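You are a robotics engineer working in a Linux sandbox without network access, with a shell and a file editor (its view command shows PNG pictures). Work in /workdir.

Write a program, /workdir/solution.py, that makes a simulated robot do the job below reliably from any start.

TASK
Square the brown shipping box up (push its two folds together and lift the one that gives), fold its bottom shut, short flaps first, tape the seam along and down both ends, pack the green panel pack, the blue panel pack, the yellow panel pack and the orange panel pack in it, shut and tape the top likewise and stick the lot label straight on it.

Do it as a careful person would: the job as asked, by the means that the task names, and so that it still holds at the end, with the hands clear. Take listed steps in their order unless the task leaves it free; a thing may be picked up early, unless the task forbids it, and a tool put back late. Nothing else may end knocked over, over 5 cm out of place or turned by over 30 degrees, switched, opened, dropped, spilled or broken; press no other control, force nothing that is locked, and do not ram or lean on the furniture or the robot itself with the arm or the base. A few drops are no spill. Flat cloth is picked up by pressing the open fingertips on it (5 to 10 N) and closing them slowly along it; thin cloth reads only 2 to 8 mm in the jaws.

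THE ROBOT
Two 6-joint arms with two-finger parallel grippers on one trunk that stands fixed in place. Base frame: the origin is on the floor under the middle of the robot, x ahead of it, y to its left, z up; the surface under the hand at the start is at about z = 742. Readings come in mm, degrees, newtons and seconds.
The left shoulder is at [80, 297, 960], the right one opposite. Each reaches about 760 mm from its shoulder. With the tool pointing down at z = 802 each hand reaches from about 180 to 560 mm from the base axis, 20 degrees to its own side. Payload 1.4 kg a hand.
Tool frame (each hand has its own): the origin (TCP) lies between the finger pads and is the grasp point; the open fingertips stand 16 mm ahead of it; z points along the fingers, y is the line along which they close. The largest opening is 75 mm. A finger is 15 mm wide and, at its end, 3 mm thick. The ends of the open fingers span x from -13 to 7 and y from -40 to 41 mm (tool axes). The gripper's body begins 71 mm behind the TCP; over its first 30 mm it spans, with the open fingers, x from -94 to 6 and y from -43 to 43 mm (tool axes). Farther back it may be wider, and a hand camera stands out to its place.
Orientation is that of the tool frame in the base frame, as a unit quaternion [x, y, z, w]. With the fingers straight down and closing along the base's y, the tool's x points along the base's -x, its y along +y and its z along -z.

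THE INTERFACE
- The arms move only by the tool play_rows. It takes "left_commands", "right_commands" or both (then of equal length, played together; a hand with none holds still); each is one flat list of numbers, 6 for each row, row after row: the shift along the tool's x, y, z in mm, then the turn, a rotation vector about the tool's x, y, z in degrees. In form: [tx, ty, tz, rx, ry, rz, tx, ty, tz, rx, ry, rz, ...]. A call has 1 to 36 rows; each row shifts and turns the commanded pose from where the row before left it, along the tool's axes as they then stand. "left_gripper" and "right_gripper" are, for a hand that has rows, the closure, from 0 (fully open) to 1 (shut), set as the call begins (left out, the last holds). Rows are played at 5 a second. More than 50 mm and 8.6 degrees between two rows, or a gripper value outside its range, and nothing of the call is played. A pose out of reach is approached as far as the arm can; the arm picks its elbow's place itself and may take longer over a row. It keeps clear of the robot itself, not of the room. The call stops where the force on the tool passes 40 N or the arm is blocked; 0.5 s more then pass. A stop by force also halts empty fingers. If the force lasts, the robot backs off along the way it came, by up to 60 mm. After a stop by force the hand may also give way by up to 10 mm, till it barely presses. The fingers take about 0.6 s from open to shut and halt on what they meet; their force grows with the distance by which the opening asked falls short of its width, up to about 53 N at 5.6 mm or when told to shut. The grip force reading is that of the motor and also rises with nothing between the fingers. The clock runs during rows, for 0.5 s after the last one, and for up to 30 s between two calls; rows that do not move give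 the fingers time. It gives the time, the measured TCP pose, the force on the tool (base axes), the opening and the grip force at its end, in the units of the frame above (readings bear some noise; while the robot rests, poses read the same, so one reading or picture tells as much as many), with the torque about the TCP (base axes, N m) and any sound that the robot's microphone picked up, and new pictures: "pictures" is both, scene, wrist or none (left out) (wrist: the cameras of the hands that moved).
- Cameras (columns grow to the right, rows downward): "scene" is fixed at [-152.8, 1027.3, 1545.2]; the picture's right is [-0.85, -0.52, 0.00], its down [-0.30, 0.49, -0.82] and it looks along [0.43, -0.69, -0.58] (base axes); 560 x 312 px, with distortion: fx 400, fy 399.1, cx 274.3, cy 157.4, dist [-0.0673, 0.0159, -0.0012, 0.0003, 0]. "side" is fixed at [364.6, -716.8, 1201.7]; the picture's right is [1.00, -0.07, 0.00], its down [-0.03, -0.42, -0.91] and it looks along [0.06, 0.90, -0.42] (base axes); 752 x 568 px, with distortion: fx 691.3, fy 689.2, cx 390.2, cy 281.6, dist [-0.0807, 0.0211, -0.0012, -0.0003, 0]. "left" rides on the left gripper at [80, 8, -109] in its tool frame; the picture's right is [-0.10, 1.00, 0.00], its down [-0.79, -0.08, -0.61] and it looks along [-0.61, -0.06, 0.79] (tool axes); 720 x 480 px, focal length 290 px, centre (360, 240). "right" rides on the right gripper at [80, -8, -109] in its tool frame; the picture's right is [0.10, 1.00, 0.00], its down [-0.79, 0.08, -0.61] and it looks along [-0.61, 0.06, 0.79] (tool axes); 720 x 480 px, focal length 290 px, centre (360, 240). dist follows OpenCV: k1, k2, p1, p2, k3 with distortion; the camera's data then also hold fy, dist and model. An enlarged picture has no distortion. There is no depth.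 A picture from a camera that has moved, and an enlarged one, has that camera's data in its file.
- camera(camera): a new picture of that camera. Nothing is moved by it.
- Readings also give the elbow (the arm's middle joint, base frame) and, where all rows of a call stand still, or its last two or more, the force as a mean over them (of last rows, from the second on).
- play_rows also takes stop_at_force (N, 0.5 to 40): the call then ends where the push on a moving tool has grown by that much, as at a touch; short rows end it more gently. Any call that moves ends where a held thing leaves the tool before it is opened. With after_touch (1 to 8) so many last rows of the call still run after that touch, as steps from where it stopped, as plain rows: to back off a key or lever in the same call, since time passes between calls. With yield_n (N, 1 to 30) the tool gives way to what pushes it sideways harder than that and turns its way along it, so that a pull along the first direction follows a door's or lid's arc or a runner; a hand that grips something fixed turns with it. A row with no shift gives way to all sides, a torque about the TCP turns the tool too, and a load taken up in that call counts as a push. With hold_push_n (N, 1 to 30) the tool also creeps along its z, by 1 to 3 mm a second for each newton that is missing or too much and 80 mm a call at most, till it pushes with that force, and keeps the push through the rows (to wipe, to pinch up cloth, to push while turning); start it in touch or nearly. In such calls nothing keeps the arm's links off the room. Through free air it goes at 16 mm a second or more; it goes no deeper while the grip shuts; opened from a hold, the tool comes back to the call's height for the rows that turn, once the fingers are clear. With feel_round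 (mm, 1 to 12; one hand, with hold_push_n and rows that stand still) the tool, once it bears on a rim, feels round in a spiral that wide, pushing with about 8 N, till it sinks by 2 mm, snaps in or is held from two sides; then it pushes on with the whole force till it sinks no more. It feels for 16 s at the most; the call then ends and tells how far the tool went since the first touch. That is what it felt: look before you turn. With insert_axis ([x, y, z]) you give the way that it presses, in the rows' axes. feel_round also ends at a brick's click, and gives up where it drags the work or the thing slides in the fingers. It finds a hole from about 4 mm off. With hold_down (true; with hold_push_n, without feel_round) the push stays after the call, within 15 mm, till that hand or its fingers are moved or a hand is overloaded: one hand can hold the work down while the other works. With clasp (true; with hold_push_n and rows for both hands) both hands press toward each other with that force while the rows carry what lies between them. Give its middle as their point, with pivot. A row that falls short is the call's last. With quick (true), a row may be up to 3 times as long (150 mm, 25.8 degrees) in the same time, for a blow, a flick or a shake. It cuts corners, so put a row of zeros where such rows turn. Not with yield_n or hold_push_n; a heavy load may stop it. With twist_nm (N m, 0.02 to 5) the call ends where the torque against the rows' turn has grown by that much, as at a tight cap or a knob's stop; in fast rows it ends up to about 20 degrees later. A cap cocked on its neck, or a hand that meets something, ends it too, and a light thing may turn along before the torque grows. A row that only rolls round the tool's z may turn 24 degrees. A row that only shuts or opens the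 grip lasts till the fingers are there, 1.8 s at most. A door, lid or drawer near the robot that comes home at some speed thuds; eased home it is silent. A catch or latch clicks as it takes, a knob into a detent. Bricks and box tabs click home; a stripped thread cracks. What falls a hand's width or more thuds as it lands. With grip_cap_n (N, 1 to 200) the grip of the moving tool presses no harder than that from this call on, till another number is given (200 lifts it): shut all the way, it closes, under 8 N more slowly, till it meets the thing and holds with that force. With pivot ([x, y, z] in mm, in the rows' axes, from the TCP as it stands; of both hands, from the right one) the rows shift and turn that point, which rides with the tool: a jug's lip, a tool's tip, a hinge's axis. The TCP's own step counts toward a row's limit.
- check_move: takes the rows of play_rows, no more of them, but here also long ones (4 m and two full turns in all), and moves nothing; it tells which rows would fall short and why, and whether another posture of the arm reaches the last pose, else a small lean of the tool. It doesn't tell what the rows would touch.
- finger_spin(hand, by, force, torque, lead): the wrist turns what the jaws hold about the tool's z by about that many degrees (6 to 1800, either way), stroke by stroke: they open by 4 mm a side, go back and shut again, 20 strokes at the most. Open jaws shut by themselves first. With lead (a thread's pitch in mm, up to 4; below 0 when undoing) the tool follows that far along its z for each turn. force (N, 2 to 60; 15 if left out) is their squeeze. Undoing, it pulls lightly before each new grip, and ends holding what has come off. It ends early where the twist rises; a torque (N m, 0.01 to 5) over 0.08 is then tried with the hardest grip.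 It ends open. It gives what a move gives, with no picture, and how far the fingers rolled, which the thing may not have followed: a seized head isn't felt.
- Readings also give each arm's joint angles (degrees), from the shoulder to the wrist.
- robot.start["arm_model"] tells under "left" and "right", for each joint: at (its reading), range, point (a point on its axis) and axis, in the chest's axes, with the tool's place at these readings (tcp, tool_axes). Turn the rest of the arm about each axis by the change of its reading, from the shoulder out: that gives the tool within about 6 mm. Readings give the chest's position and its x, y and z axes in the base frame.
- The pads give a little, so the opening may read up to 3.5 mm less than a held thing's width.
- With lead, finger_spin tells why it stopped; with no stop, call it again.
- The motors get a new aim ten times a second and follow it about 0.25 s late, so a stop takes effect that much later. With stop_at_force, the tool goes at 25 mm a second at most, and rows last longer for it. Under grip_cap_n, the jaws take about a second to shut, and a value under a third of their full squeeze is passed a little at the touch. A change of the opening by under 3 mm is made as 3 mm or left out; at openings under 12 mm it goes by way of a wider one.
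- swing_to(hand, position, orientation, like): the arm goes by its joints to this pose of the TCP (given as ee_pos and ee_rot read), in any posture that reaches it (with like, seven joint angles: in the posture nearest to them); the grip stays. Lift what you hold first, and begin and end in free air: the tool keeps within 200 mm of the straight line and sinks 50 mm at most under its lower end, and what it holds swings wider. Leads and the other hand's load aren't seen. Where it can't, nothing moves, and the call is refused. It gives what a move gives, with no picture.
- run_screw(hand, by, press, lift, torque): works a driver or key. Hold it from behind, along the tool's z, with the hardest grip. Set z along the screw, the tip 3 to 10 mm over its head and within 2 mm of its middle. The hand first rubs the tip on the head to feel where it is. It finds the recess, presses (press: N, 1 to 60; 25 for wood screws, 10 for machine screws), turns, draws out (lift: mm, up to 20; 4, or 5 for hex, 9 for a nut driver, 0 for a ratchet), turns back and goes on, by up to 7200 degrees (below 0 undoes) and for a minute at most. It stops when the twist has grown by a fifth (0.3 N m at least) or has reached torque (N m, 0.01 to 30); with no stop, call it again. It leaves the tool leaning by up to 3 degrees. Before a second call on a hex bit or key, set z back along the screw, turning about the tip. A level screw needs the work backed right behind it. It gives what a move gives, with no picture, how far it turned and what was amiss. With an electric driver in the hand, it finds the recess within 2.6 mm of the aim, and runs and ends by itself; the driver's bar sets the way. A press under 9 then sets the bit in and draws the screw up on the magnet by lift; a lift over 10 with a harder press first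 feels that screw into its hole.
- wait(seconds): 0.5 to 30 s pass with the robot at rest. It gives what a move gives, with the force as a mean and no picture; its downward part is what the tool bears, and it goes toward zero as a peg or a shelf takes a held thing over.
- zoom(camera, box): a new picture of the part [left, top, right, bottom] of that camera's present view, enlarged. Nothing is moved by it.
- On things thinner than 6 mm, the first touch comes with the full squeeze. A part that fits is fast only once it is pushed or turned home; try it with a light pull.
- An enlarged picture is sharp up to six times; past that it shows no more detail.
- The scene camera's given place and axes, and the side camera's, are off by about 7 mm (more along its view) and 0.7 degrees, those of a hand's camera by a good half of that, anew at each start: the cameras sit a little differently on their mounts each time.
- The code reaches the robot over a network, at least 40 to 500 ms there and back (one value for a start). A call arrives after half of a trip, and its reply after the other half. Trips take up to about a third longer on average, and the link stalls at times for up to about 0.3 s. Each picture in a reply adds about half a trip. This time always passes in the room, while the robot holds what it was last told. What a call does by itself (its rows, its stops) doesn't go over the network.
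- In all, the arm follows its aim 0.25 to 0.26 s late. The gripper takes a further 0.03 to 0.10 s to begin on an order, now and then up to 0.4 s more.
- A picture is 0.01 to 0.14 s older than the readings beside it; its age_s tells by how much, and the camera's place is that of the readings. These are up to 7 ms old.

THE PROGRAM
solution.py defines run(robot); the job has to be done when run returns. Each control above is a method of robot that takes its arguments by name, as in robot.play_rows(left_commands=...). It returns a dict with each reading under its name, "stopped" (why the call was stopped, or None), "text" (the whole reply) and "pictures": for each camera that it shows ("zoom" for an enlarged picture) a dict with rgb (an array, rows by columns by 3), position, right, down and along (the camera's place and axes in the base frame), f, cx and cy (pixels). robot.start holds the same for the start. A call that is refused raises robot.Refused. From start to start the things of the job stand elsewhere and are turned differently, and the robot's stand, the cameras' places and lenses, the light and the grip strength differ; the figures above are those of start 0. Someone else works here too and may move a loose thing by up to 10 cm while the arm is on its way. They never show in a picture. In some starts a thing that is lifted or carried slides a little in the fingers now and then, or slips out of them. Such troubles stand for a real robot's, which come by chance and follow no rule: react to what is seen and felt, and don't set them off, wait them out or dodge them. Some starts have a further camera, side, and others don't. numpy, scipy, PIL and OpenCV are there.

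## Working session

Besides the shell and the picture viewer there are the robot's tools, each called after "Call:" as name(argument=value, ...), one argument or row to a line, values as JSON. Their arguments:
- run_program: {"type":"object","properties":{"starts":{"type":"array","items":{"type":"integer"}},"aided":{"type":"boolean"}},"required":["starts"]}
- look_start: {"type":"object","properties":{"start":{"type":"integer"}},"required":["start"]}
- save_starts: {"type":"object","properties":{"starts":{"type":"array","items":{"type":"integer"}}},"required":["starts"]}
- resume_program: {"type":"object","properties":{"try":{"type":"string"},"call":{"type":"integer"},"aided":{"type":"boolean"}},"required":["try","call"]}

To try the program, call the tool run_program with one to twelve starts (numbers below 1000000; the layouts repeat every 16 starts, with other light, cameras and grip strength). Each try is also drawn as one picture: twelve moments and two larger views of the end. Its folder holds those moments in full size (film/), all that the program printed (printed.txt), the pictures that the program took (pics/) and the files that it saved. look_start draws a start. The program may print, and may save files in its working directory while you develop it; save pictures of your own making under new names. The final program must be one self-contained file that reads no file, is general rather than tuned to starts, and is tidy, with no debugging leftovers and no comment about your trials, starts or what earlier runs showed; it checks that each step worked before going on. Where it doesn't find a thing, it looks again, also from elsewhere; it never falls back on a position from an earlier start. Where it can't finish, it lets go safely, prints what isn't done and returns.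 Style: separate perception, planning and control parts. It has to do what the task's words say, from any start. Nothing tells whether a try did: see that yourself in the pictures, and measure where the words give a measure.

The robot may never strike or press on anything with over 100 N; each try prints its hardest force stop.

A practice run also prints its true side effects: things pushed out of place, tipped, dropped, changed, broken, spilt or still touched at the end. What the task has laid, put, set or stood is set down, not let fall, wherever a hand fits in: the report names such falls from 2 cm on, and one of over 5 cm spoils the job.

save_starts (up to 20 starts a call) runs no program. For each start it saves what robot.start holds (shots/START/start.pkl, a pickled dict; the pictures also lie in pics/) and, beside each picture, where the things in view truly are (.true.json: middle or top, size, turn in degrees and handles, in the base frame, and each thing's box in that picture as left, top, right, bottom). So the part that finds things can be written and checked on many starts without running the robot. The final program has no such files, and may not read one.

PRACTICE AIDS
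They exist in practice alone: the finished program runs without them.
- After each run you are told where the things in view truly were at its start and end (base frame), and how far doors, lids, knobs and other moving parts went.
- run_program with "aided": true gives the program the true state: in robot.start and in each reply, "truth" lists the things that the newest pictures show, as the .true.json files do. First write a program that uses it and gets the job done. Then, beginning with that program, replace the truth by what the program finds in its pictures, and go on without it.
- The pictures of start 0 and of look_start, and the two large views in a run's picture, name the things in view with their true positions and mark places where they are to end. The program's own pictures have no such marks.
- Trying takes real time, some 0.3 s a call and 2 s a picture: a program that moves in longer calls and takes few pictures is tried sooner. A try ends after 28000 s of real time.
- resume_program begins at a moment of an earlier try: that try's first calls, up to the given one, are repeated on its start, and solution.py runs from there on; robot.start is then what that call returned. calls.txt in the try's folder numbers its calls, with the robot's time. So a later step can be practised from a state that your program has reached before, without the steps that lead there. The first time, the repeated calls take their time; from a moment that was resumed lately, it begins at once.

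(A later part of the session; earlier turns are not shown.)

Call:
run_program(
  starts=[164,165,166,167,168,169,170,171,172,173,178,179],
  aided=true,
)

```text
start 164: the program ran to its end; ended at 1296 s after 669 calls; force stops 0; side effects: none; picture: runs/090_start164/film.png
truly, at the start (base frame, mm): brown shipping box middle [442.0, -61.0, 744.0], turned -100.0 degrees; green panel pack middle [276.0, 236.0, 760.0], turned 158.0 degrees; brown shipping box inside top [398.0, -53.0, 820.0], turned -100.0 degrees; blue panel pack middle [307.0, 132.0, 761.0], turned 107.0 degrees; yellow panel pack middle [411.0, -356.0, 761.0], turned -177.0 degrees; orange panel pack middle [556.0, -378.0, 761.0], turned -34.0 degrees; lot label middle [433.0, 298.0, 815.0], turned -97.0 degrees; brown shipping box left bottom flap middle [365.0, -12.0, 750.0], turned to 0.0 degrees (shut 90.0, open 0.0); red tape gun middle [502.0, -519.0, 769.0], turned -5.0 degrees; brown shipping box front bottom flap middle [354.0, -46.0, 744.0], turned to 0.0 degrees (shut 90.0, open 0.0); brown shipping box left wall middle [448.0, -27.0, 750.0], turned to 2.0 degrees (shut 90.0, open 0.0); brown shipping box back bottom flap middle [328.0, -193.0, 753.0], turned to 0.0 degrees (shut 90.0, open 0.0); label feeder middle [471.0, 294.0, 777.0], turned -97.0 degrees; brown shipping box right bottom flap middle [326.0, -228.0, 746.0], turned to -0.0 degrees (shut 90.0, open 0.0); brown shipping box right wall middle [409.0, -244.0, 746.0], turned to 2.0 degrees (shut 90.0, open 0.0); brown shipping box left top flap middle [532.0, -42.0, 750.0], turned to 0.0 degrees (shut 90.0, open 0.0)
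truly, at the end (base frame, mm): brown shipping box middle [437.0, -2.0, 794.0], turned -49.0 degrees; green panel pack middle [402.0, -28.0, 768.0], turned 131.0 degrees; brown shipping box inside top [380.0, -52.0, 750.0], turned -49.0 degrees; blue panel pack middle [358.0, -70.0, 768.0], turned 130.0 degrees; yellow panel pack middle [397.0, -21.0, 808.0], turned -49.0 degrees; orange panel pack middle [350.0, -65.0, 808.0], turned 131.0 degrees; lot label middle [411.0, -33.0, 848.0], turned -139.0 degrees; brown shipping box back top flap middle [355.0, -83.0, 845.0], turned to 90.2 degrees (shut 90.0, open 0.0); label feeder middle [471.0, 294.0, 777.0], turned -97.0 degrees; brown shipping box back wall middle [326.0, -108.0, 794.0], turned to 92.6 degrees (shut 90.0, open 0.0); brown shipping box back bottom flap middle [355.0, -83.0, 744.0], turned to 90.0 degrees (shut 90.0, open 0.0); brown shipping box left wall middle [308.0, 29.0, 794.0], turned to 87.4 degrees (shut 90.0, open 0.0); brown shipping box front top flap middle [409.0, -27.0, 845.0], turned to 89.4 degrees (shut 90.0, open 0.0); brown shipping box left top flap middle [334.0, 2.0, 841.0], turned to 89.9 degrees (shut 90.0, open 0.0); red tape gun middle [500.0, -518.0, 769.0], turned -5.0 degrees
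truly, parts that move: brown shipping box left bottom flap turns from 90 (shut) to 0 (open) degrees: 0 at the start, 0 to 169.9 on the way, 89.7 at the end; brown shipping box front bottom flap turns from 90 (shut) to 0 (open) degrees: 0 at the start, -1.5 to 90.4 on the way, 90 at the end; brown shipping box left wall turns from 90 (shut) to 0 (open) degrees: 2 at the start, 2 to 135 on the way, 87.4 at the end; brown shipping box back bottom flap turns from 90 (shut) to 0 (open) degrees: 0 at the start, -1.5 to 90.2 on the way, 90 at the end; brown shipping box right bottom flap turns from 90 (shut) to 0 (open) degrees: -0 at the start, -0 to 169.7 on the way, 89.7 at the end; brown shipping box right wall turns from 90 (shut) to 0 (open) degrees: 2 at the start, 2 to 135 on the way, 87.4 at the end; brown shipping box left top flap turns from 90 (shut) to 0 (open) degrees: 0 at the start, -1.1 to 98.3 on the way, 89.9 at the end; brown shipping box back wall turns from 90 (shut) to 0 (open) degrees: 178 at the start, 45 to 178 on the way, 92.6 at the end
[374] Trying again: the grip on the yellow panel pack missed.
[669] reached step 16 t 1295.7

start 165: the program ran to its end; ended at 726 s after 511 calls; force stops 0; side effects: none; picture: runs/090_start165/film.png
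truly, at the start (base frame, mm): brown shipping box middle [485.0, 28.0, 744.0], turned -90.0 degrees; green panel pack middle [349.0, 305.0, 760.0], turned 62.0 degrees; brown shipping box inside top [441.0, 28.0, 820.0], turned -90.0 degrees; blue panel pack middle [552.0, 241.0, 760.0], turned -32.0 degrees; yellow panel pack middle [434.0, -283.0, 761.0], turned 116.0 degrees; orange panel pack middle [535.0, -287.0, 760.0], turned 172.0 degrees; lot label middle [458.0, 355.0, 815.0], turned -66.0 degrees; brown shipping box back bottom flap middle [397.0, -122.0, 753.0], turned to 0.0 degrees (shut 90.0, open 0.0); brown shipping box back wall middle [486.0, -122.0, 753.0], turned to 178.0 degrees (shut 90.0, open 0.0); brown shipping box right wall middle [486.0, -157.0, 746.0], turned to 2.0 degrees (shut 90.0, open 0.0); brown shipping box front bottom flap middle [397.0, 28.0, 744.0], turned to 0.0 degrees (shut 90.0, open 0.0); brown shipping box left bottom flap middle [400.0, 63.0, 750.0], turned to 0.0 degrees (shut 90.0, open 0.0); brown shipping box back top flap middle [575.0, -121.0, 753.0], turned to 0.0 degrees (shut 90.0, open 0.0); brown shipping box left wall middle [485.0, 63.0, 750.0], turned to 2.0 degrees (shut 90.0, open 0.0); label feeder middle [493.0, 371.0, 777.0], turned -66.0 degrees; brown shipping box front top flap middle [574.0, 29.0, 744.0], turned to 0.0 degrees (shut 90.0, open 0.0)
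truly, at the end (base frame, mm): brown shipping box middle [364.0, -53.0, 868.0], turned -45.0 degrees; green panel pack middle [349.0, 305.0, 760.0], turned 62.0 degrees; brown shipping box inside top [419.0, 1.0, 913.0], turned -45.0 degrees; blue panel pack middle [552.0, 240.0, 760.0], turned -32.0 degrees; yellow panel pack middle [433.0, -282.0, 761.0], turned 118.0 degrees; orange panel pack middle [361.0, -383.0, 760.0], turned 165.0 degrees; lot label middle [458.0, 355.0, 815.0], turned -66.0 degrees; brown shipping box left wall middle [342.0, 78.0, 868.0], turned to 87.4 degrees (shut 90.0, open 0.0); brown shipping box left bottom flap middle [368.0, 50.0, 914.0], turned to 92.2 degrees (shut 90.0, open 0.0); brown shipping box front bottom flap middle [385.0, -32.0, 943.0], turned to 50.4 degrees (shut 90.0, open 0.0); brown shipping box left top flap middle [342.0, 78.0, 784.0], turned to 0.1 degrees (shut 90.0, open 0.0); brown shipping box back bottom flap middle [457.0, 31.0, 945.0], turned to 48.3 degrees (shut 90.0, open 0.0); brown shipping box right bottom flap middle [474.0, -52.0, 914.0], turned to 91.5 degrees (shut 90.0, open 0.0); brown shipping box front top flap middle [365.0, -52.0, 780.0], turned to 1.2 degrees (shut 90.0, open 0.0); brown shipping box back wall middle [477.0, 51.0, 868.0], turned to 92.6 degrees (shut 90.0, open 0.0); brown shipping box right wall middle [500.0, -80.0, 868.0], turned to 87.4 degrees (shut 90.0, open 0.0)
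truly, parts that move: brown shipping box back bottom flap turns from 90 (shut) to 0 (open) degrees: 0 at the start, 0 to 90.3 on the way, 48.3 at the end; brown shipping box back wall turns from 90 (shut) to 0 (open) degrees: 178 at the start, 45 to 178 on the way, 92.6 at the end; brown shipping box right wall turns from 90 (shut) to 0 (open) degrees: 2 at the start, 2 to 135 on the way, 87.4 at the end; brown shipping box front bottom flap turns from 90 (shut) to 0 (open) degrees: 0 at the start, 0 to 90.4 on the way, 50.4 at the end; brown shipping box left bottom flap turns from 90 (shut) to 0 (open) degrees: 0 at the start, 0 to 169.8 on the way, 92.2 at the end; brown shipping box back top flap turns from 90 (shut) to 0 (open) degrees: 0 at the start, -0.9 to 1.4 on the way, -0.5 at the end; brown shipping box left wall turns from 90 (shut) to 0 (open) degrees: 2 at the start, 2 to 135 on the way, 87.4 at the end; brown shipping box front top flap turns from 90 (shut) to 0 (open) degrees: 0 at the start, 0 to 2.9 on the way, 1.2 at the end
[208] Trying again: a move was stopped in row 33 (right hand): the held thing left the tool.
[299] Trying again: the tape gun is not to be seen.
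[352] Trying again: the tape gun is not to be seen.
[405] Trying again: the tape gun is not to be seen.
[458] Trying again: the tape gun is not to be seen.
[511] EXC step 4 Setback('the tape gun is not to be seen')
[511] ['run:2653', 'persist:1920', 'tape:2425', 'locate:2029', 'find:1989']

start 166: the program ran to its end; ended at 1172 s after 600 calls; force stops 0; side effects: none; picture: runs/090_start166/film.png
truly, at the start (base frame, mm): brown shipping box middle [344.0, -63.0, 744.0], turned -85.0 degrees; green panel pack middle [477.0, 362.0, 760.0], turned -120.0 degrees; brown shipping box inside top [300.0, -67.0, 820.0], turned -85.0 degrees; blue panel pack middle [372.0, 193.0, 760.0], turned -23.0 degrees; yellow panel pack middle [390.0, -347.0, 760.0], turned 9.0 degrees; orange panel pack middle [517.0, -330.0, 761.0], turned -128.0 degrees; lot label middle [567.0, 248.0, 815.0], turned -66.0 degrees; brown shipping box left wall middle [341.0, -28.0, 750.0], turned to 2.0 degrees (shut 90.0, open 0.0); brown shipping box front bottom flap middle [256.0, -71.0, 744.0], turned to 0.0 degrees (shut 90.0, open 0.0); brown shipping box back wall middle [357.0, -212.0, 753.0], turned to 178.0 degrees (shut 90.0, open 0.0); brown shipping box left bottom flap middle [256.0, -35.0, 750.0], turned to 0.0 degrees (shut 90.0, open 0.0); brown shipping box back bottom flap middle [268.0, -220.0, 753.0], turned to 0.0 degrees (shut 90.0, open 0.0); brown shipping box front top flap middle [433.0, -55.0, 744.0], turned to 0.0 degrees (shut 90.0, open 0.0); brown shipping box left top flap middle [426.0, -21.0, 750.0], turned to 0.0 degrees (shut 90.0, open 0.0); brown shipping box back top flap middle [445.0, -205.0, 753.0], turned to 0.0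 degrees (shut 90.0, open 0.0); label feeder middle [602.0, 263.0, 777.0], turned -66.0 degrees
truly, at the end (base frame, mm): brown shipping box middle [466.0, 34.0, 794.0], turned -49.0 degrees; green panel pack middle [432.0, 4.0, 769.0], turned 131.0 degrees; brown shipping box inside top [409.0, -17.0, 750.0], turned -49.0 degrees; blue panel pack middle [388.0, -36.0, 769.0], turned -49.0 degrees; yellow panel pack middle [424.0, 14.0, 809.0], turned 131.0 degrees; orange panel pack middle [374.0, -28.0, 809.0], turned -49.0 degrees; lot label middle [438.0, 4.0, 847.0], turned -138.0 degrees; red tape gun middle [445.0, -479.0, 769.0], turned -8.0 degrees; brown shipping box back wall middle [356.0, -73.0, 794.0], turned to 92.6 degrees (shut 90.0, open 0.0); brown shipping box back top flap middle [384.0, -47.0, 845.0], turned to 90.2 degrees (shut 90.0, open 0.0); brown shipping box left wall middle [337.0, 64.0, 794.0], turned to 87.4 degrees (shut 90.0, open 0.0); brown shipping box left top flap middle [363.0, 37.0, 841.0], turned to 89.9 degrees (shut 90.0, open 0.0); brown shipping box right top flap middle [459.0, -76.0, 839.0], turned to 92.5 degrees (shut 90.0, open 0.0); brown shipping box right wall middle [485.0, -103.0, 794.0], turned to 87.4 degrees (shut 90.0, open 0.0); brown shipping box front top flap middle [438.0, 9.0, 845.0], turned to 90.2 degrees (shut 90.0, open 0.0); brown shipping box back bottom flap middle [384.0, -47.0, 744.0], turned to 90.0 degrees (shut 90.0, open 0.0)
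truly, parts that move: brown shipping box left wall turns from 90 (shut) to 0 (open) degrees: 2 at the start, 2 to 135 on the way, 87.4 at the end; brown shipping box front bottom flap turns from 90 (shut) to 0 (open) degrees: 0 at the start, 0 to 90.4 on the way, 90 at the end; brown shipping box back wall turns from 90 (shut) to 0 (open) degrees: 178 at the start, 45 to 178 on the way, 92.6 at the end; brown shipping box left bottom flap turns from 90 (shut) to 0 (open) degrees: 0 at the start, 0 to 168.8 on the way, 89.7 at the end; brown shipping box back bottom flap turns from 90 (shut) to 0 (open) degrees: 0 at the start, 0 to 90.3 on the way, 90 at the end; brown shipping box front top flap turns from 90 (shut) to 0 (open) degrees: 0 at the start, 0 to 90.2 on the way, 90.2 at the end; brown shipping box left top flap turns from 90 (shut) to 0 (open) degrees: 0 at the start, 0 to 98.4 on the way, 89.9 at the end; brown shipping box back top flap turns from 90 (shut) to 0 (open) degrees: 0 at the start, -1.1 to 90.4 on the way, 90.2 at the end
[600] reached step 16 t 1171.4

start 167: the program ran to its end; ended at 872 s after 488 calls; force stops 0; side effects: none; picture: runs/090_start167/film.png
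truly, at the start (base frame, mm): brown shipping box middle [363.0, -91.0, 744.0], turned -82.0 degrees; green panel pack middle [317.0, 171.0, 760.0], turned 103.0 degrees; brown shipping box inside top [319.0, -96.0, 820.0], turned -82.0 degrees; blue panel pack middle [550.0, 85.0, 760.0], turned -9.0 degrees; yellow panel pack middle [388.0, -400.0, 761.0], turned 53.0 degrees; orange panel pack middle [596.0, -414.0, 761.0], turned -40.0 degrees; lot label middle [493.0, 214.0, 815.0], turned -74.0 degrees; red tape gun middle [430.0, -578.0, 769.0], turned -22.0 degrees; brown shipping box right bottom flap middle [303.0, -285.0, 746.0], turned to -0.0 degrees (shut 90.0, open 0.0); label feeder middle [529.0, 224.0, 777.0], turned -74.0 degrees; brown shipping box right wall middle [387.0, -274.0, 746.0], turned to 2.0 degrees (shut 90.0, open 0.0); brown shipping box back bottom flap middle [294.0, -251.0, 753.0], turned to 0.0 degrees (shut 90.0, open 0.0); brown shipping box back wall middle [383.0, -239.0, 753.0], turned to 178.0 degrees (shut 90.0, open 0.0); brown shipping box right top flap middle [471.0, -263.0, 746.0], turned to -0.0 degrees (shut 90.0, open 0.0); brown shipping box back top flap middle [471.0, -228.0, 753.0], turned to 0.0 degrees (shut 90.0, open 0.0)
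truly, at the end (base frame, mm): brown shipping box middle [296.0, -16.0, 868.0], turned -28.0 degrees; green panel pack middle [302.0, 220.0, 760.0], turned 116.0 degrees; brown shipping box inside top [332.0, 52.0, 913.0], turned -28.0 degrees; blue panel pack middle [500.0, 359.0, 760.0], turned 8.0 degrees; yellow panel pack middle [281.0, -442.0, 760.0], turned 57.0 degrees; orange panel pack middle [596.0, -414.0, 761.0], turned -40.0 degrees; lot label middle [493.0, 214.0, 815.0], turned -74.0 degrees; brown shipping box left bottom flap middle [268.0, 68.0, 953.0], turned to 1.4 degrees (shut 90.0, open 0.0); brown shipping box left wall middle [268.0, 69.0, 868.0], turned to 51.6 degrees (shut 90.0, open 0.0); brown shipping box front bottom flap middle [296.0, -16.0, 957.0], turned to -0.3 degrees (shut 90.0, open 0.0); brown shipping box back bottom flap middle [435.0, 48.0, 957.0], turned to -0.1 degrees (shut 90.0, open 0.0); brown shipping box left top flap middle [268.0, 69.0, 784.0], turned to 0.0 degrees (shut 90.0, open 0.0); brown shipping box right bottom flap middle [463.0, -37.0, 953.0], turned to 1.2 degrees (shut 90.0, open 0.0); brown shipping box back wall middle [435.0, 48.0, 868.0], turned to 128.4 degrees (shut 90.0, open 0.0); brown shipping box front top flap middle [296.0, -16.0, 780.0], turned to -0.1 degrees (shut 90.0, open 0.0); brown shipping box right wall middle [464.0, -37.0, 868.0], turned to 51.6 degrees (shut 90.0, open 0.0)
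truly, parts that move: brown shipping box right bottom flap turns from 90 (shut) to 0 (open) degrees: -0 at the start, -0 to 1.5 on the way, 1.2 at the end; brown shipping box right wall turns from 90 (shut) to 0 (open) degrees: 2 at the start, 2 to 135 on the way, 51.6 at the end; brown shipping box back bottom flap turns from 90 (shut) to 0 (open) degrees: 0 at the start, -2.3 to 0 on the way, -0.1 at the end; brown shipping box back wall turns from 90 (shut) to 0 (open) degrees: 178 at the start, 45 to 178 on the way, 128.4 at the end; brown shipping box right top flap turns from 90 (shut) to 0 (open) degrees: -0 at the start, -0.2 to -0 on the way, -0.2 at the end; brown shipping box back top flap turns from 90 (shut) to 0 (open) degrees: 0 at the start, -0.9 to 1.6 on the way, -0.9 at the end; brown shipping box front bottom flap turns from 90 (shut) to 0 (open) degrees: 0 at the start, -1.5 to 0 on the way, -0.3 at the end; brown shipping box front top flap turns from 90 (shut) to 0 (open) degrees: 0 at the start, -0.1 to 0.3 on the way, -0.1 at the end
[238] Trying again: the box is not to be seen.
[288] Trying again: the box is not to be seen.
[338] Trying again: the box is not to be seen.
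[388] Trying again: the box is not to be seen.
[438] Trying again: the box is not to be seen.
[488] EXC step 3 Setback('the box is not to be seen')
[488] ['persist:1920', 'fold_bottom:2336', 'box_on_spot:2282', 'see_box:2008', 'find:1989']

start 168: the program ran to its end; ended at 1161 s after 609 calls; force stops 0; side effects: none; picture: runs/090_start168/film.png
truly, at the start (base frame, mm): brown shipping box middle [437.0, -46.0, 744.0], turned -99.0 degrees; green panel pack middle [256.0, 231.0, 760.0], turned 21.0 degrees; brown shipping box inside top [393.0, -39.0, 820.0], turned -99.0 degrees; blue panel pack middle [530.0, 169.0, 760.0], turned -93.0 degrees; yellow panel pack middle [273.0, -317.0, 761.0], turned 0.0 degrees; orange panel pack middle [404.0, -339.0, 760.0], turned 6.0 degrees; lot label middle [460.0, 295.0, 815.0], turned -57.0 degrees; brown shipping box left bottom flap middle [359.0, 3.0, 750.0], turned to 0.0 degrees (shut 90.0, open 0.0); brown shipping box back bottom flap middle [325.0, -179.0, 753.0], turned to 0.0 degrees (shut 90.0, open 0.0); brown shipping box right bottom flap middle [324.0, -215.0, 746.0], turned to -0.0 degrees (shut 90.0, open 0.0); brown shipping box front bottom flap middle [349.0, -31.0, 744.0], turned to 0.0 degrees (shut 90.0, open 0.0); brown shipping box left wall middle [443.0, -11.0, 750.0], turned to 2.0 degrees (shut 90.0, open 0.0); brown shipping box back wall middle [413.0, -194.0, 753.0], turned to 178.0 degrees (shut 90.0, open 0.0); brown shipping box right wall middle [407.0, -229.0, 746.0], turned to 2.0 degrees (shut 90.0, open 0.0); brown shipping box back top flap middle [501.0, -208.0, 753.0], turned to 0.0 degrees (shut 90.0, open 0.0); brown shipping box left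 top flap middle [527.0, -25.0, 750.0], turned to 0.0 degrees (shut 90.0, open 0.0)
truly, at the end (base frame, mm): brown shipping box middle [436.0, 16.0, 794.0], turned -50.0 degrees; green panel pack middle [396.0, -13.0, 768.0], turned -51.0 degrees; brown shipping box inside top [377.0, -33.0, 750.0], turned -50.0 degrees; blue panel pack middle [349.0, -50.0, 768.0], turned -50.0 degrees; yellow panel pack middle [394.0, -6.0, 808.0], turned 131.0 degrees; orange panel pack middle [345.0, -48.0, 808.0], turned 131.0 degrees; lot label middle [408.0, -10.0, 847.0], turned -140.0 degrees; red tape gun middle [334.0, -481.0, 769.0], turned -15.0 degrees; label feeder middle [492.0, 315.0, 777.0], turned -57.0 degrees; brown shipping box back top flap middle [352.0, -63.0, 845.0], turned to 90.2 degrees (shut 90.0, open 0.0); brown shipping box back wall middle [322.0, -88.0, 794.0], turned to 92.6 degrees (shut 90.0, open 0.0); brown shipping box right top flap middle [425.0, -93.0, 840.0], turned to 92.2 degrees (shut 90.0, open 0.0); brown shipping box right wall middle [451.0, -122.0, 794.0], turned to 87.4 degrees (shut 90.0, open 0.0); brown shipping box left wall middle [307.0, 50.0, 794.0], turned to 87.4 degrees (shut 90.0, open 0.0); brown shipping box left top flap middle [333.0, 21.0, 841.0], turned to 89.9 degrees (shut 90.0, open 0.0); brown shipping box back bottom flap middle [352.0, -63.0, 744.0], turned to 90.0 degrees (shut 90.0, open 0.0)
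truly, parts that move: brown shipping box left bottom flap turns from 90 (shut) to 0 (open) degrees: 0 at the start, 0 to 169.4 on the way, 89.7 at the end; brown shipping box back bottom flap turns from 90 (shut) to 0 (open) degrees: 0 at the start, 0 to 90.4 on the way, 90 at the end; brown shipping box right bottom flap turns from 90 (shut) to 0 (open) degrees: -0 at the start, -0 to 169.3 on the way, 89.7 at the end; brown shipping box front bottom flap turns from 90 (shut) to 0 (open) degrees: 0 at the start, 0 to 90.4 on the way, 90 at the end; brown shipping box left wall turns from 90 (shut) to 0 (open) degrees: 2 at the start, 2 to 135 on the way, 87.4 at the end; brown shipping box back wall turns from 90 (shut) to 0 (open) degrees: 178 at the start, 45 to 178 on the way, 92.6 at the end; brown shipping box right wall turns from 90 (shut) to 0 (open) degrees: 2 at the start, 2 to 135 on the way, 87.4 at the end; brown shipping box back top flap turns from 90 (shut) to 0 (open) degrees: 0 at the start, -1.1 to 90.4 on the way, 90.2 at the end
[609] reached step 16 t 1160.6

start 169: the program ran to its end; ended at 1232 s after 684 calls; force stops 0; side effects: none; picture: runs/090_start169/film.png
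truly, at the start (base frame, mm): brown shipping box middle [378.0, 112.0, 744.0], turned -80.0 degrees; green panel pack middle [378.0, 298.0, 760.0], turned 1.0 degrees; brown shipping box inside top [334.0, 104.0, 820.0], turned -80.0 degrees; blue panel pack middle [230.0, 365.0, 760.0], turned -111.0 degrees; yellow panel pack middle [317.0, -218.0, 761.0], turned 102.0 degrees; orange panel pack middle [486.0, -202.0, 761.0], turned 139.0 degrees; lot label middle [366.0, 445.0, 815.0], turned -122.0 degrees; brown shipping box back bottom flap middle [318.0, -51.0, 753.0], turned to 0.0 degrees (shut 90.0, open 0.0); brown shipping box right bottom flap middle [328.0, -85.0, 746.0], turned to -0.0 degrees (shut 90.0, open 0.0); brown shipping box back wall middle [405.0, -35.0, 753.0], turned to 178.0 degrees (shut 90.0, open 0.0); brown shipping box left bottom flap middle [288.0, 131.0, 750.0], turned to 0.0 degrees (shut 90.0, open 0.0); brown shipping box right wall middle [412.0, -70.0, 746.0], turned to 2.0 degrees (shut 90.0, open 0.0); brown shipping box front bottom flap middle [290.0, 96.0, 744.0], turned to 0.0 degrees (shut 90.0, open 0.0); brown shipping box left wall middle [371.0, 147.0, 750.0], turned to 2.0 degrees (shut 90.0, open 0.0); label feeder middle [398.0, 425.0, 777.0], turned -122.0 degrees; brown shipping box left top flap middle [455.0, 162.0, 750.0], turned to 0.0 degrees (shut 90.0, open 0.0)
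truly, at the end (base frame, mm): brown shipping box middle [467.0, 53.0, 794.0], turned -49.0 degrees; green panel pack middle [430.0, 24.0, 767.0], turned -48.0 degrees; brown shipping box inside top [409.0, 2.0, 750.0], turned -49.0 degrees; blue panel pack middle [388.0, -17.0, 769.0], turned 131.0 degrees; yellow panel pack middle [425.0, 34.0, 808.0], turned 131.0 degrees; orange panel pack middle [377.0, -10.0, 809.0], turned -48.0 degrees; lot label middle [438.0, 23.0, 847.0], turned -139.0 degrees; label feeder middle [398.0, 425.0, 777.0], turned -122.0 degrees; red tape gun middle [465.0, -358.0, 769.0], turned 1.0 degrees; brown shipping box left wall middle [337.0, 83.0, 794.0], turned to 87.4 degrees (shut 90.0, open 0.0); brown shipping box left top flap middle [364.0, 56.0, 841.0], turned to 90.0 degrees (shut 90.0, open 0.0); brown shipping box back wall middle [356.0, -54.0, 794.0], turned to 92.6 degrees (shut 90.0, open 0.0); brown shipping box back top flap middle [385.0, -28.0, 845.0], turned to 90.3 degrees (shut 90.0, open 0.0); brown shipping box right top flap middle [459.0, -57.0, 840.0], turned to 92.3 degrees (shut 90.0, open 0.0); brown shipping box front top flap middle [438.0, 28.0, 845.0], turned to 90.3 degrees (shut 90.0, open 0.0); brown shipping box left bottom flap middle [364.0, 56.0, 747.0], turned to 89.7 degrees (shut 90.0, open 0.0)
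truly, parts that move: brown shipping box back bottom flap turns from 90 (shut) to 0 (open) degrees: 0 at the start, 0 to 90.3 on the way, 90 at the end; brown shipping box right bottom flap turns from 90 (shut) to 0 (open) degrees: -0 at the start, -0 to 169.3 on the way, 89.7 at the end; brown shipping box back wall turns from 90 (shut) to 0 (open) degrees: 178 at the start, 45 to 178 on the way, 92.6 at the end; brown shipping box left bottom flap turns from 90 (shut) to 0 (open) degrees: 0 at the start, 0 to 170.1 on the way, 89.7 at the end; brown shipping box right wall turns from 90 (shut) to 0 (open) degrees: 2 at the start, 2 to 135 on the way, 87.4 at the end; brown shipping box front bottom flap turns from 90 (shut) to 0 (open) degrees: 0 at the start, 0 to 90.4 on the way, 90 at the end; brown shipping box left wall turns from 90 (shut) to 0 (open) degrees: 2 at the start, 2 to 135 on the way, 87.4 at the end; brown shipping box left top flap turns from 90 (shut) to 0 (open) degrees: 0 at the start, -1.2 to 98.3 on the way, 90 at the end
[414] Trying again: a move was stopped in row 11 (right hand): the held thing left the tool.
[684] reached step 16 t 1231.9

start 170: the program ran to its end; ended at 628 s after 331 calls; force stops 0; side effects: none; picture: runs/090_start170/film.png
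truly, at the start (base frame, mm): brown shipping box middle [486.0, 90.0, 744.0], turned -81.0 degrees; green panel pack middle [336.0, 258.0, 761.0], turned 88.0 degrees; brown shipping box inside top [442.0, 83.0, 820.0], turned -81.0 degrees; blue panel pack middle [649.0, 292.0, 760.0], turned 0.0 degrees; yellow panel pack middle [384.0, -229.0, 761.0], turned -80.0 degrees; orange panel pack middle [565.0, -235.0, 760.0], turned 22.0 degrees; lot label middle [537.0, 397.0, 815.0], turned -48.0 degrees; brown shipping box back bottom flap middle [421.0, -71.0, 753.0], turned to 0.0 degrees (shut 90.0, open 0.0); brown shipping box left bottom flap middle [396.0, 112.0, 750.0], turned to 0.0 degrees (shut 90.0, open 0.0); brown shipping box right bottom flap middle [430.0, -106.0, 746.0], turned to -0.0 degrees (shut 90.0, open 0.0); brown shipping box front bottom flap middle [398.0, 77.0, 744.0], turned to 0.0 degrees (shut 90.0, open 0.0); brown shipping box left wall middle [480.0, 125.0, 750.0], turned to 2.0 degrees (shut 90.0, open 0.0); brown shipping box back wall middle [509.0, -58.0, 753.0], turned to 178.0 degrees (shut 90.0, open 0.0); brown shipping box right wall middle [514.0, -93.0, 746.0], turned to 2.0 degrees (shut 90.0, open 0.0); brown shipping box left top flap middle [564.0, 138.0, 750.0], turned to 0.0 degrees (shut 90.0, open 0.0); label feeder middle [565.0, 422.0, 777.0], turned -48.0 degrees
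truly, at the end (base frame, mm): brown shipping box middle [500.0, -16.0, 794.0], turned -94.0 degrees; green panel pack middle [449.0, -10.0, 768.0], turned 86.0 degrees; brown shipping box inside top [423.0, -11.0, 750.0], turned -94.0 degrees; blue panel pack middle [723.0, 288.0, 760.0], turned 0.0 degrees; yellow panel pack middle [382.0, -275.0, 760.0], turned -86.0 degrees; orange panel pack middle [565.0, -235.0, 760.0], turned 22.0 degrees; lot label middle [537.0, 397.0, 815.0], turned -48.0 degrees; label feeder middle [565.0, 422.0, 777.0], turned -48.0 degrees; brown shipping box left top flap middle [430.0, 97.0, 880.0], turned to -0.8 degrees (shut 90.0, open 0.0); brown shipping box right top flap middle [416.0, -126.0, 880.0], turned to -0.0 degrees (shut 90.0, open 0.0); brown shipping box left wall middle [430.0, 97.0, 795.0], turned to 87.4 degrees (shut 90.0, open 0.0); brown shipping box front top flap middle [499.0, -16.0, 883.0], turned to 1.2 degrees (shut 90.0, open 0.0); brown shipping box right wall middle [416.0, -126.0, 795.0], turned to 87.4 degrees (shut 90.0, open 0.0); red tape gun middle [507.0, -394.0, 769.0], turned 52.0 degrees; brown shipping box back top flap middle [346.0, -13.0, 884.0], turned to -0.4 degrees (shut 90.0, open 0.0); brown shipping box left bottom flap middle [429.0, 59.0, 748.0], turned to 90.0 degrees (shut 90.0, open 0.0)
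truly, parts that move: brown shipping box back bottom flap turns from 90 (shut) to 0 (open) degrees: 0 at the start, -1.5 to 90.4 on the way, 89.7 at the end; brown shipping box left bottom flap turns from 90 (shut) to 0 (open) degrees: 0 at the start, 0 to 169.5 on the way, 90 at the end; brown shipping box right bottom flap turns from 90 (shut) to 0 (open) degrees: -0 at the start, -0 to 169.5 on the way, 90 at the end; brown shipping box front bottom flap turns from 90 (shut) to 0 (open) degrees: 0 at the start, -1.5 to 90.4 on the way, 90.3 at the end; brown shipping box left wall turns from 90 (shut) to 0 (open) degrees: 2 at the start, 2 to 135 on the way, 87.4 at the end; brown shipping box back wall turns from 90 (shut) to 0 (open) degrees: 178 at the start, 45 to 178 on the way, 92.6 at the end; brown shipping box right wall turns from 90 (shut) to 0 (open) degrees: 2 at the start, 2 to 135 on the way, 87.4 at the end; brown shipping box left top flap turns from 90 (shut) to 0 (open) degrees: 0 at the start, -0.8 to 0 on the way, -0.8 at the end
[326] Trying again: there is no room or reach to grip the blue panel pack.
[327] Trying again: there is no room or reach to push the blue panel pack clear.
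[328] Trying again: there is no room or reach to push the blue panel pack clear.
[329] Trying again: there is no room or reach to push the blue panel pack clear.
[330] Trying again: there is no room or reach to push the blue panel pack clear.
[331] EXC step 7 Setback('there is no room or reach to push the blue panel pack clear')
[331] ['move_pack:2160', 'free_pack:2149', 'freeing:1653', 'w:2630', 'need:1417']

start 171: the program ran to its end; ended at 1294 s after 644 calls; force stops 0; side effects: none; picture: runs/090_start171/film.png
truly, at the start (base frame, mm): brown shipping box middle [466.0, 58.0, 744.0], turned -82.0 degrees; green panel pack middle [588.0, 227.0, 761.0], turned 160.0 degrees; brown shipping box inside top [421.0, 52.0, 820.0], turned -82.0 degrees; blue panel pack middle [382.0, 225.0, 761.0], turned -95.0 degrees; yellow panel pack middle [414.0, -270.0, 761.0], turned -153.0 degrees; orange panel pack middle [543.0, -287.0, 760.0], turned 8.0 degrees; lot label middle [452.0, 391.0, 815.0], turned -83.0 degrees; brown shipping box left bottom flap middle [376.0, 81.0, 750.0], turned to 0.0 degrees (shut 90.0, open 0.0); brown shipping box left wall middle [461.0, 93.0, 750.0], turned to 2.0 degrees (shut 90.0, open 0.0); brown shipping box front bottom flap middle [378.0, 45.0, 744.0], turned to 0.0 degrees (shut 90.0, open 0.0); brown shipping box back bottom flap middle [399.0, -103.0, 753.0], turned to 0.0 degrees (shut 90.0, open 0.0); brown shipping box left top flap middle [545.0, 105.0, 750.0], turned to 0.0 degrees (shut 90.0, open 0.0); label feeder middle [490.0, 396.0, 777.0], turned -83.0 degrees; brown shipping box right bottom flap middle [407.0, -137.0, 746.0], turned to -0.0 degrees (shut 90.0, open 0.0);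 brown shipping box front top flap middle [553.0, 70.0, 744.0], turned to 0.0 degrees (shut 90.0, open 0.0); brown shipping box back wall middle [487.0, -90.0, 753.0], turned to 178.0 degrees (shut 90.0, open 0.0)
truly, at the end (base frame, mm): brown shipping box middle [450.0, 16.0, 794.0], turned -48.0 degrees; green panel pack middle [414.0, -13.0, 767.0], turned 133.0 degrees; brown shipping box inside top [393.0, -35.0, 750.0], turned -48.0 degrees; blue panel pack middle [371.0, -55.0, 769.0], turned -49.0 degrees; yellow panel pack middle [406.0, -2.0, 808.0], turned -48.0 degrees; orange panel pack middle [360.0, -46.0, 809.0], turned 132.0 degrees; lot label middle [424.0, -16.0, 847.0], turned -139.0 degrees; label feeder middle [490.0, 396.0, 777.0], turned -83.0 degrees; brown shipping box back wall middle [340.0, -91.0, 794.0], turned to 92.6 degrees (shut 90.0, open 0.0); brown shipping box back top flap middle [368.0, -65.0, 845.0], turned to 90.2 degrees (shut 90.0, open 0.0); brown shipping box right top flap middle [443.0, -94.0, 839.0], turned to 93.0 degrees (shut 90.0, open 0.0); brown shipping box left wall middle [321.0, 46.0, 794.0], turned to 87.4 degrees (shut 90.0, open 0.0); brown shipping box left top flap middle [347.0, 19.0, 841.0], turned to 89.9 degrees (shut 90.0, open 0.0); brown shipping box right wall middle [469.0, -121.0, 794.0], turned to 87.4 degrees (shut 90.0, open 0.0); brown shipping box back bottom flap middle [368.0, -65.0, 744.0], turned to 90.0 degrees (shut 90.0, open 0.0); brown shipping box right bottom flap middle [443.0, -94.0, 747.0], turned to 89.7 degrees (shut 90.0, open 0.0)
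truly, parts that move: brown shipping box left bottom flap turns from 90 (shut) to 0 (open) degrees: 0 at the start, 0 to 170.4 on the way, 89.7 at the end; brown shipping box left wall turns from 90 (shut) to 0 (open) degrees: 2 at the start, 2 to 135 on the way, 87.4 at the end; brown shipping box front bottom flap turns from 90 (shut) to 0 (open) degrees: 0 at the start, 0 to 90.4 on the way, 90 at the end; brown shipping box back bottom flap turns from 90 (shut) to 0 (open) degrees: 0 at the start, 0 to 90.4 on the way, 90 at the end; brown shipping box left top flap turns from 90 (shut) to 0 (open) degrees: 0 at the start, 0 to 98.5 on the way, 89.9 at the end; brown shipping box right bottom flap turns from 90 (shut) to 0 (open) degrees: -0 at the start, -0 to 170.1 on the way, 89.7 at the end; brown shipping box front top flap turns from 90 (shut) to 0 (open) degrees: 0 at the start, -1.8 to 89.9 on the way, 89.9 at the end; brown shipping box back wall turns from 90 (shut) to 0 (open) degrees: 178 at the start, 45 to 178 on the way, 92.6 at the end
[644] reached step 16 t 1294.1

start 172: the program ran to its end; ended at 1235 s after 638 calls; force stops 0; side effects: none; picture: runs/090_start172/film.png
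truly, at the start (base frame, mm): brown shipping box middle [527.0, 34.0, 744.0], turned -84.0 degrees; green panel pack middle [349.0, 292.0, 760.0], turned 102.0 degrees; brown shipping box inside top [483.0, 29.0, 820.0], turned -84.0 degrees; blue panel pack middle [572.0, 258.0, 760.0], turned 172.0 degrees; yellow panel pack middle [340.0, -277.0, 761.0], turned -80.0 degrees; orange panel pack middle [516.0, -301.0, 761.0], turned -119.0 degrees; lot label middle [495.0, 386.0, 815.0], turned -100.0 degrees; brown shipping box left bottom flap middle [439.0, 60.0, 750.0], turned to 0.0 degrees (shut 90.0, open 0.0); brown shipping box back bottom flap middle [454.0, -124.0, 753.0], turned to 0.0 degrees (shut 90.0, open 0.0); brown shipping box front bottom flap middle [439.0, 25.0, 744.0], turned to 0.0 degrees (shut 90.0, open 0.0); brown shipping box right bottom flap middle [462.0, -159.0, 746.0], turned to -0.0 degrees (shut 90.0, open 0.0); brown shipping box left wall middle [523.0, 69.0, 750.0], turned to 2.0 degrees (shut 90.0, open 0.0); label feeder middle [533.0, 380.0, 777.0], turned -100.0 degrees; brown shipping box back wall middle [543.0, -115.0, 753.0], turned to 178.0 degrees (shut 90.0, open 0.0); brown shipping box right wall middle [546.0, -150.0, 746.0], turned to 2.0 degrees (shut 90.0, open 0.0); brown shipping box left top flap middle [608.0, 78.0, 750.0], turned to 0.0 degrees (shut 90.0, open 0.0)
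truly, at the end (base frame, mm): brown shipping box middle [455.0, 24.0, 794.0], turned -50.0 degrees; green panel pack middle [422.0, -3.0, 769.0], turned 129.0 degrees; brown shipping box inside top [397.0, -25.0, 750.0], turned -50.0 degrees; blue panel pack middle [379.0, -43.0, 769.0], turned 130.0 degrees; yellow panel pack middle [413.0, 3.0, 809.0], turned 130.0 degrees; orange panel pack middle [363.0, -35.0, 809.0], turned 130.0 degrees; lot label middle [430.0, -4.0, 847.0], turned -140.0 degrees; brown shipping box back wall middle [342.0, -79.0, 794.0], turned to 92.6 degrees (shut 90.0, open 0.0); brown shipping box back top flap middle [371.0, -55.0, 845.0], turned to 90.2 degrees (shut 90.0, open 0.0); label feeder middle [533.0, 380.0, 777.0], turned -100.0 degrees; brown shipping box right top flap middle [445.0, -85.0, 840.0], turned to 92.3 degrees (shut 90.0, open 0.0); brown shipping box left wall middle [327.0, 58.0, 794.0], turned to 87.4 degrees (shut 90.0, open 0.0); red tape gun middle [504.0, -437.0, 769.0], turned 4.0 degrees; brown shipping box left top flap middle [352.0, 30.0, 841.0], turned to 89.9 degrees (shut 90.0, open 0.0); brown shipping box right wall middle [471.0, -113.0, 794.0], turned to 87.4 degrees (shut 90.0, open 0.0); brown shipping box back bottom flap middle [371.0, -55.0, 744.0], turned to 90.0 degrees (shut 90.0, open 0.0)
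truly, parts that move: brown shipping box left bottom flap turns from 90 (shut) to 0 (open) degrees: 0 at the start, 0 to 170.3 on the way, 89.7 at the end; brown shipping box back bottom flap turns from 90 (shut) to 0 (open) degrees: 0 at the start, 0 to 90.4 on the way, 90 at the end; brown shipping box front bottom flap turns from 90 (shut) to 0 (open) degrees: 0 at the start, 0 to 90.4 on the way, 90 at the end; brown shipping box right bottom flap turns from 90 (shut) to 0 (open) degrees: -0 at the start, -0.1 to 169.8 on the way, 89.7 at the end; brown shipping box left wall turns from 90 (shut) to 0 (open) degrees: 2 at the start, 2 to 135 on the way, 87.4 at the end; brown shipping box back wall turns from 90 (shut) to 0 (open) degrees: 178 at the start, 45 to 178 on the way, 92.6 at the end; brown shipping box right wall turns from 90 (shut) to 0 (open) degrees: 2 at the start, 2 to 135 on the way, 87.4 at the end; brown shipping box left top flap turns from 90 (shut) to 0 (open) degrees: 0 at the start, 0 to 98 on the way, 89.9 at the end
[638] reached step 16 t 1234.8

start 173: the program ran to its end; ended at 1357 s after 648 calls; force stops 0; side effects: none; picture: runs/090_start173/film.png
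truly, at the start (base frame, mm): brown shipping box middle [308.0, 2.0, 744.0], turned -82.0 degrees; green panel pack middle [425.0, 203.0, 760.0], turned -175.0 degrees; brown shipping box inside top [264.0, -4.0, 820.0], turned -82.0 degrees; blue panel pack middle [295.0, 290.0, 760.0], turned -140.0 degrees; yellow panel pack middle [317.0, -313.0, 761.0], turned -169.0 degrees; orange panel pack middle [472.0, -334.0, 760.0], turned -2.0 degrees; lot label middle [400.0, 327.0, 815.0], turned -69.0 degrees; brown shipping box back wall middle [329.0, -146.0, 753.0], turned to 178.0 degrees (shut 90.0, open 0.0); brown shipping box back bottom flap middle [241.0, -159.0, 753.0], turned to 0.0 degrees (shut 90.0, open 0.0); brown shipping box right wall middle [334.0, -181.0, 746.0], turned to 2.0 degrees (shut 90.0, open 0.0); brown shipping box back top flap middle [417.0, -134.0, 753.0], turned to 0.0 degrees (shut 90.0, open 0.0); brown shipping box left wall middle [303.0, 37.0, 750.0], turned to 2.0 degrees (shut 90.0, open 0.0); brown shipping box right bottom flap middle [250.0, -193.0, 746.0], turned to -0.0 degrees (shut 90.0, open 0.0); brown shipping box right top flap middle [418.0, -169.0, 746.0], turned to -0.0 degrees (shut 90.0, open 0.0); brown shipping box front bottom flap middle [220.0, -10.0, 744.0], turned to 0.0 degrees (shut 90.0, open 0.0); brown shipping box front top flap middle [396.0, 15.0, 744.0], turned to 0.0 degrees (shut 90.0, open 0.0)
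truly, at the end (base frame, mm): brown shipping box middle [451.0, 36.0, 794.0], turned -49.0 degrees; green panel pack middle [415.0, 9.0, 767.0], turned 131.0 degrees; brown shipping box inside top [393.0, -14.0, 750.0], turned -49.0 degrees; blue panel pack middle [372.0, -32.0, 769.0], turned -49.0 degrees; yellow panel pack middle [412.0, 14.0, 808.0], turned -49.0 degrees; orange panel pack middle [363.0, -25.0, 809.0], turned 131.0 degrees; lot label middle [370.0, -40.0, 848.0], turned -138.0 degrees; label feeder middle [436.0, 340.0, 777.0], turned -69.0 degrees; red tape gun middle [392.0, -494.0, 769.0], turned -20.0 degrees; brown shipping box left wall middle [322.0, 68.0, 794.0], turned to 87.4 degrees (shut 90.0, open 0.0); brown shipping box left top flap middle [348.0, 40.0, 841.0], turned to 90.0 degrees (shut 90.0, open 0.0); brown shipping box back wall middle [339.0, -69.0, 794.0], turned to 92.6 degrees (shut 90.0, open 0.0); brown shipping box back top flap middle [368.0, -44.0, 845.0], turned to 90.3 degrees (shut 90.0, open 0.0); brown shipping box right top flap middle [443.0, -73.0, 839.0], turned to 92.9 degrees (shut 90.0, open 0.0); brown shipping box right wall middle [469.0, -101.0, 794.0], turned to 87.4 degrees (shut 90.0, open 0.0); brown shipping box front top flap middle [422.0, 11.0, 845.0], turned to 90.3 degrees (shut 90.0, open 0.0)
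truly, parts that move: brown shipping box back wall turns from 90 (shut) to 0 (open) degrees: 178 at the start, 45 to 178 on the way, 92.6 at the end; brown shipping box back bottom flap turns from 90 (shut) to 0 (open) degrees: 0 at the start, -1.5 to 90.4 on the way, 90 at the end; brown shipping box right wall turns from 90 (shut) to 0 (open) degrees: 2 at the start, 2 to 135 on the way, 87.4 at the end; brown shipping box back top flap turns from 90 (shut) to 0 (open) degrees: 0 at the start, -0.8 to 90.4 on the way, 90.3 at the end; brown shipping box left wall turns from 90 (shut) to 0 (open) degrees: 2 at the start, 2 to 135 on the way, 87.4 at the end; brown shipping box right bottom flap turns from 90 (shut) to 0 (open) degrees: -0 at the start, -0 to 169.4 on the way, 89.7 at the end; brown shipping box right top flap turns from 90 (shut) to 0 (open) degrees: -0 at the start, -0 to 168.7 on the way, 92.9 at the end; brown shipping box front bottom flap turns from 90 (shut) to 0 (open) degrees: 0 at the start, -1.5 to 90.4 on the way, 90.3 at the end
[198] Trying again: the tape gun has slid in the fingers.
[648] reached step 16 t 1356.7

start 178: the program ran to its end; ended at 1492 s after 681 calls; force stops 0; side effects: none; picture: runs/090_start178/film.png
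truly, at the start (base frame, mm): brown shipping box middle [399.0, 56.0, 744.0], turned -103.0 degrees; green panel pack middle [497.0, 432.0, 760.0], turned 100.0 degrees; brown shipping box inside top [356.0, 66.0, 820.0], turned -103.0 degrees; blue panel pack middle [545.0, 254.0, 761.0], turned -108.0 degrees; yellow panel pack middle [317.0, -274.0, 760.0], turned -14.0 degrees; orange panel pack middle [473.0, -274.0, 760.0], turned -161.0 degrees; lot label middle [390.0, 314.0, 815.0], turned -93.0 degrees; brown shipping box back wall middle [365.0, -91.0, 753.0], turned to 178.0 degrees (shut 90.0, open 0.0); brown shipping box back bottom flap middle [279.0, -70.0, 753.0], turned to 0.0 degrees (shut 90.0, open 0.0); brown shipping box right bottom flap middle [275.0, -106.0, 746.0], turned to -0.0 degrees (shut 90.0, open 0.0); brown shipping box right wall middle [357.0, -125.0, 746.0], turned to 2.0 degrees (shut 90.0, open 0.0); brown shipping box back top flap middle [452.0, -111.0, 753.0], turned to 0.0 degrees (shut 90.0, open 0.0); brown shipping box right top flap middle [440.0, -144.0, 746.0], turned to -0.0 degrees (shut 90.0, open 0.0); brown shipping box front bottom flap middle [312.0, 76.0, 744.0], turned to 0.0 degrees (shut 90.0, open 0.0); brown shipping box left bottom flap middle [324.0, 109.0, 750.0], turned to 0.0 degrees (shut 90.0, open 0.0); brown shipping box left wall middle [407.0, 90.0, 750.0], turned to 2.0 degrees (shut 90.0, open 0.0)
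truly, at the end (base frame, mm): brown shipping box middle [437.0, -2.0, 794.0], turned -49.0 degrees; brown shipping box inside top [379.0, -52.0, 750.0], turned -49.0 degrees; blue panel pack middle [354.0, -69.0, 768.0], turned 130.0 degrees; yellow panel pack middle [395.0, -20.0, 809.0], turned 131.0 degrees; orange panel pack middle [349.0, -66.0, 808.0], turned -48.0 degrees; lot label middle [407.0, -33.0, 847.0], turned -140.0 degrees; label feeder middle [428.0, 312.0, 777.0], turned -93.0 degrees; red tape gun middle [437.0, -416.0, 769.0], turned 2.0 degrees; brown shipping box back top flap middle [354.0, -83.0, 845.0], turned to 90.2 degrees (shut 90.0, open 0.0); brown shipping box back wall middle [325.0, -108.0, 794.0], turned to 92.6 degrees (shut 90.0, open 0.0); brown shipping box right top flap middle [428.0, -112.0, 839.0], turned to 93.1 degrees (shut 90.0, open 0.0); brown shipping box right wall middle [454.0, -139.0, 794.0], turned to 87.4 degrees (shut 90.0, open 0.0); brown shipping box left wall middle [308.0, 29.0, 794.0], turned to 87.4 degrees (shut 90.0, open 0.0); brown shipping box back bottom flap middle [354.0, -83.0, 744.0], turned to 90.0 degrees (shut 90.0, open 0.0); brown shipping box left top flap middle [334.0, 2.0, 841.0], turned to 89.9 degrees (shut 90.0, open 0.0); brown shipping box front top flap middle [408.0, -27.0, 845.0], turned to 90.0 degrees (shut 90.0, open 0.0)
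truly, parts that move: brown shipping box back wall turns from 90 (shut) to 0 (open) degrees: 178 at the start, 45 to 178 on the way, 92.6 at the end; brown shipping box back bottom flap turns from 90 (shut) to 0 (open) degrees: 0 at the start, -0.7 to 90.3 on the way, 90 at the end; brown shipping box right bottom flap turns from 90 (shut) to 0 (open) degrees: -0 at the start, -0 to 169.3 on the way, 89.7 at the end; brown shipping box right wall turns from 90 (shut) to 0 (open) degrees: 2 at the start, 2 to 135 on the way, 87.4 at the end; brown shipping box back top flap turns from 90 (shut) to 0 (open) degrees: 0 at the start, -1.6 to 90.4 on the way, 90.2 at the end; brown shipping box right top flap turns from 90 (shut) to 0 (open) degrees: -0 at the start, -0 to 168.6 on the way, 93.1 at the end; brown shipping box front bottom flap turns from 90 (shut) to 0 (open) degrees: 0 at the start, -0.3 to 90.4 on the way, 90 at the end; brown shipping box left bottom flap turns from 90 (shut) to 0 (open) degrees: 0 at the start, 0 to 169.9 on the way, 89.7 at the end
[681] reached step 16 t 1492.2

start 179: the program ran to its end; ended at 1481 s after 892 calls; force stops 0; side effects: none; picture: runs/090_start179/film.png
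truly, at the start (base frame, mm): brown shipping box middle [343.0, -61.0, 744.0], turned -76.0 degrees; green panel pack middle [283.0, 133.0, 760.0], turned -1.0 degrees; brown shipping box inside top [299.0, -72.0, 820.0], turned -76.0 degrees; blue panel pack middle [208.0, 236.0, 760.0], turned -90.0 degrees; yellow panel pack middle [233.0, -403.0, 761.0], turned -106.0 degrees; orange panel pack middle [482.0, -419.0, 760.0], turned -102.0 degrees; lot label middle [395.0, 248.0, 815.0], turned -85.0 degrees; brown shipping box left wall middle [334.0, -27.0, 750.0], turned to 2.0 degrees (shut 90.0, open 0.0); brown shipping box left top flap middle [416.0, -7.0, 750.0], turned to 0.0 degrees (shut 90.0, open 0.0); brown shipping box back bottom flap middle [293.0, -228.0, 753.0], turned to 0.0 degrees (shut 90.0, open 0.0); brown shipping box back wall middle [379.0, -207.0, 753.0], turned to 178.0 degrees (shut 90.0, open 0.0); brown shipping box right bottom flap middle [305.0, -261.0, 746.0], turned to -0.0 degrees (shut 90.0, open 0.0); brown shipping box right wall middle [388.0, -241.0, 746.0], turned to 2.0 degrees (shut 90.0, open 0.0); brown shipping box left bottom flap middle [252.0, -48.0, 750.0], turned to 0.0 degrees (shut 90.0, open 0.0); label feeder middle [433.0, 251.0, 777.0], turned -85.0 degrees; brown shipping box front top flap middle [429.0, -40.0, 744.0], turned to 0.0 degrees (shut 90.0, open 0.0)
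truly, at the end (base frame, mm): brown shipping box middle [451.0, 2.0, 794.0], turned -49.0 degrees; green panel pack middle [416.0, -25.0, 767.0], turned -48.0 degrees; brown shipping box inside top [393.0, -48.0, 750.0], turned -49.0 degrees; blue panel pack middle [367.0, -65.0, 768.0], turned -50.0 degrees; yellow panel pack middle [406.0, -19.0, 808.0], turned -49.0 degrees; orange panel pack middle [362.0, -61.0, 808.0], turned 130.0 degrees; lot label middle [395.0, 248.0, 815.0], turned -85.0 degrees; brown shipping box back top flap middle [363.0, -84.0, 868.0], turned to 53.2 degrees (shut 90.0, open 0.0); brown shipping box back wall middle [340.0, -104.0, 794.0], turned to 92.6 degrees (shut 90.0, open 0.0); brown shipping box right top flap middle [443.0, -108.0, 840.0], turned to 92.1 degrees (shut 90.0, open 0.0); label feeder middle [433.0, 251.0, 777.0], turned -85.0 degrees; brown shipping box left top flap middle [348.0, 6.0, 842.0], turned to 88.7 degrees (shut 90.0, open 0.0); brown shipping box left wall middle [322.0, 34.0, 794.0], turned to 87.4 degrees (shut 90.0, open 0.0); brown shipping box front top flap middle [430.0, -17.0, 870.0], turned to 48.5 degrees (shut 90.0, open 0.0); brown shipping box right wall middle [469.0, -135.0, 794.0], turned to 87.4 degrees (shut 90.0, open 0.0); brown shipping box back bottom flap middle [368.0, -79.0, 744.0], turned to 90.0 degrees (shut 90.0, open 0.0)
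truly, parts that move: brown shipping box left wall turns from 90 (shut) to 0 (open) degrees: 2 at the start, 2 to 135 on the way, 87.4 at the end; brown shipping box left top flap turns from 90 (shut) to 0 (open) degrees: 0 at the start, -2.2 to 98.3 on the way, 88.7 at the end; brown shipping box back bottom flap turns from 90 (shut) to 0 (open) degrees: 0 at the start, -1.4 to 90.5 on the way, 90 at the end; brown shipping box back wall turns from 90 (shut) to 0 (open) degrees: 178 at the start, 45 to 178 on the way, 92.6 at the end; brown shipping box right bottom flap turns from 90 (shut) to 0 (open) degrees: -0 at the start, -0 to 169.3 on the way, 89.7 at the end; brown shipping box right wall turns from 90 (shut) to 0 (open) degrees: 2 at the start, 2 to 135 on the way, 87.4 at the end; brown shipping box left bottom flap turns from 90 (shut) to 0 (open) degrees: 0 at the start, 0 to 169.8 on the way, 89.7 at the end; brown shipping box front top flap turns from 90 (shut) to 0 (open) degrees: 0 at the start, 0 to 89.3 on the way, 48.5 at the end
[230] Trying again: the tape does not run all along the seam and down both ends.
[383] Trying again: a move was stopped in row 7 (left hand): the held thing left the tool.
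[626] Trying again: a move was stopped in row 7 (right hand): the held thing left the tool.
[680] Trying again: the tape gun is not to be seen.
[733] Trying again: the tape gun is not to be seen.
[786] Trying again: the tape gun is not to be seen.
[839] Trying again: the tape gun is not to be seen.
[892] EXC step 11 Setback('the tape gun is not to be seen')
[892] ['run:2653', 'persist:1920', 'tape:2425', 'locate:2029', 'find:1989']
```

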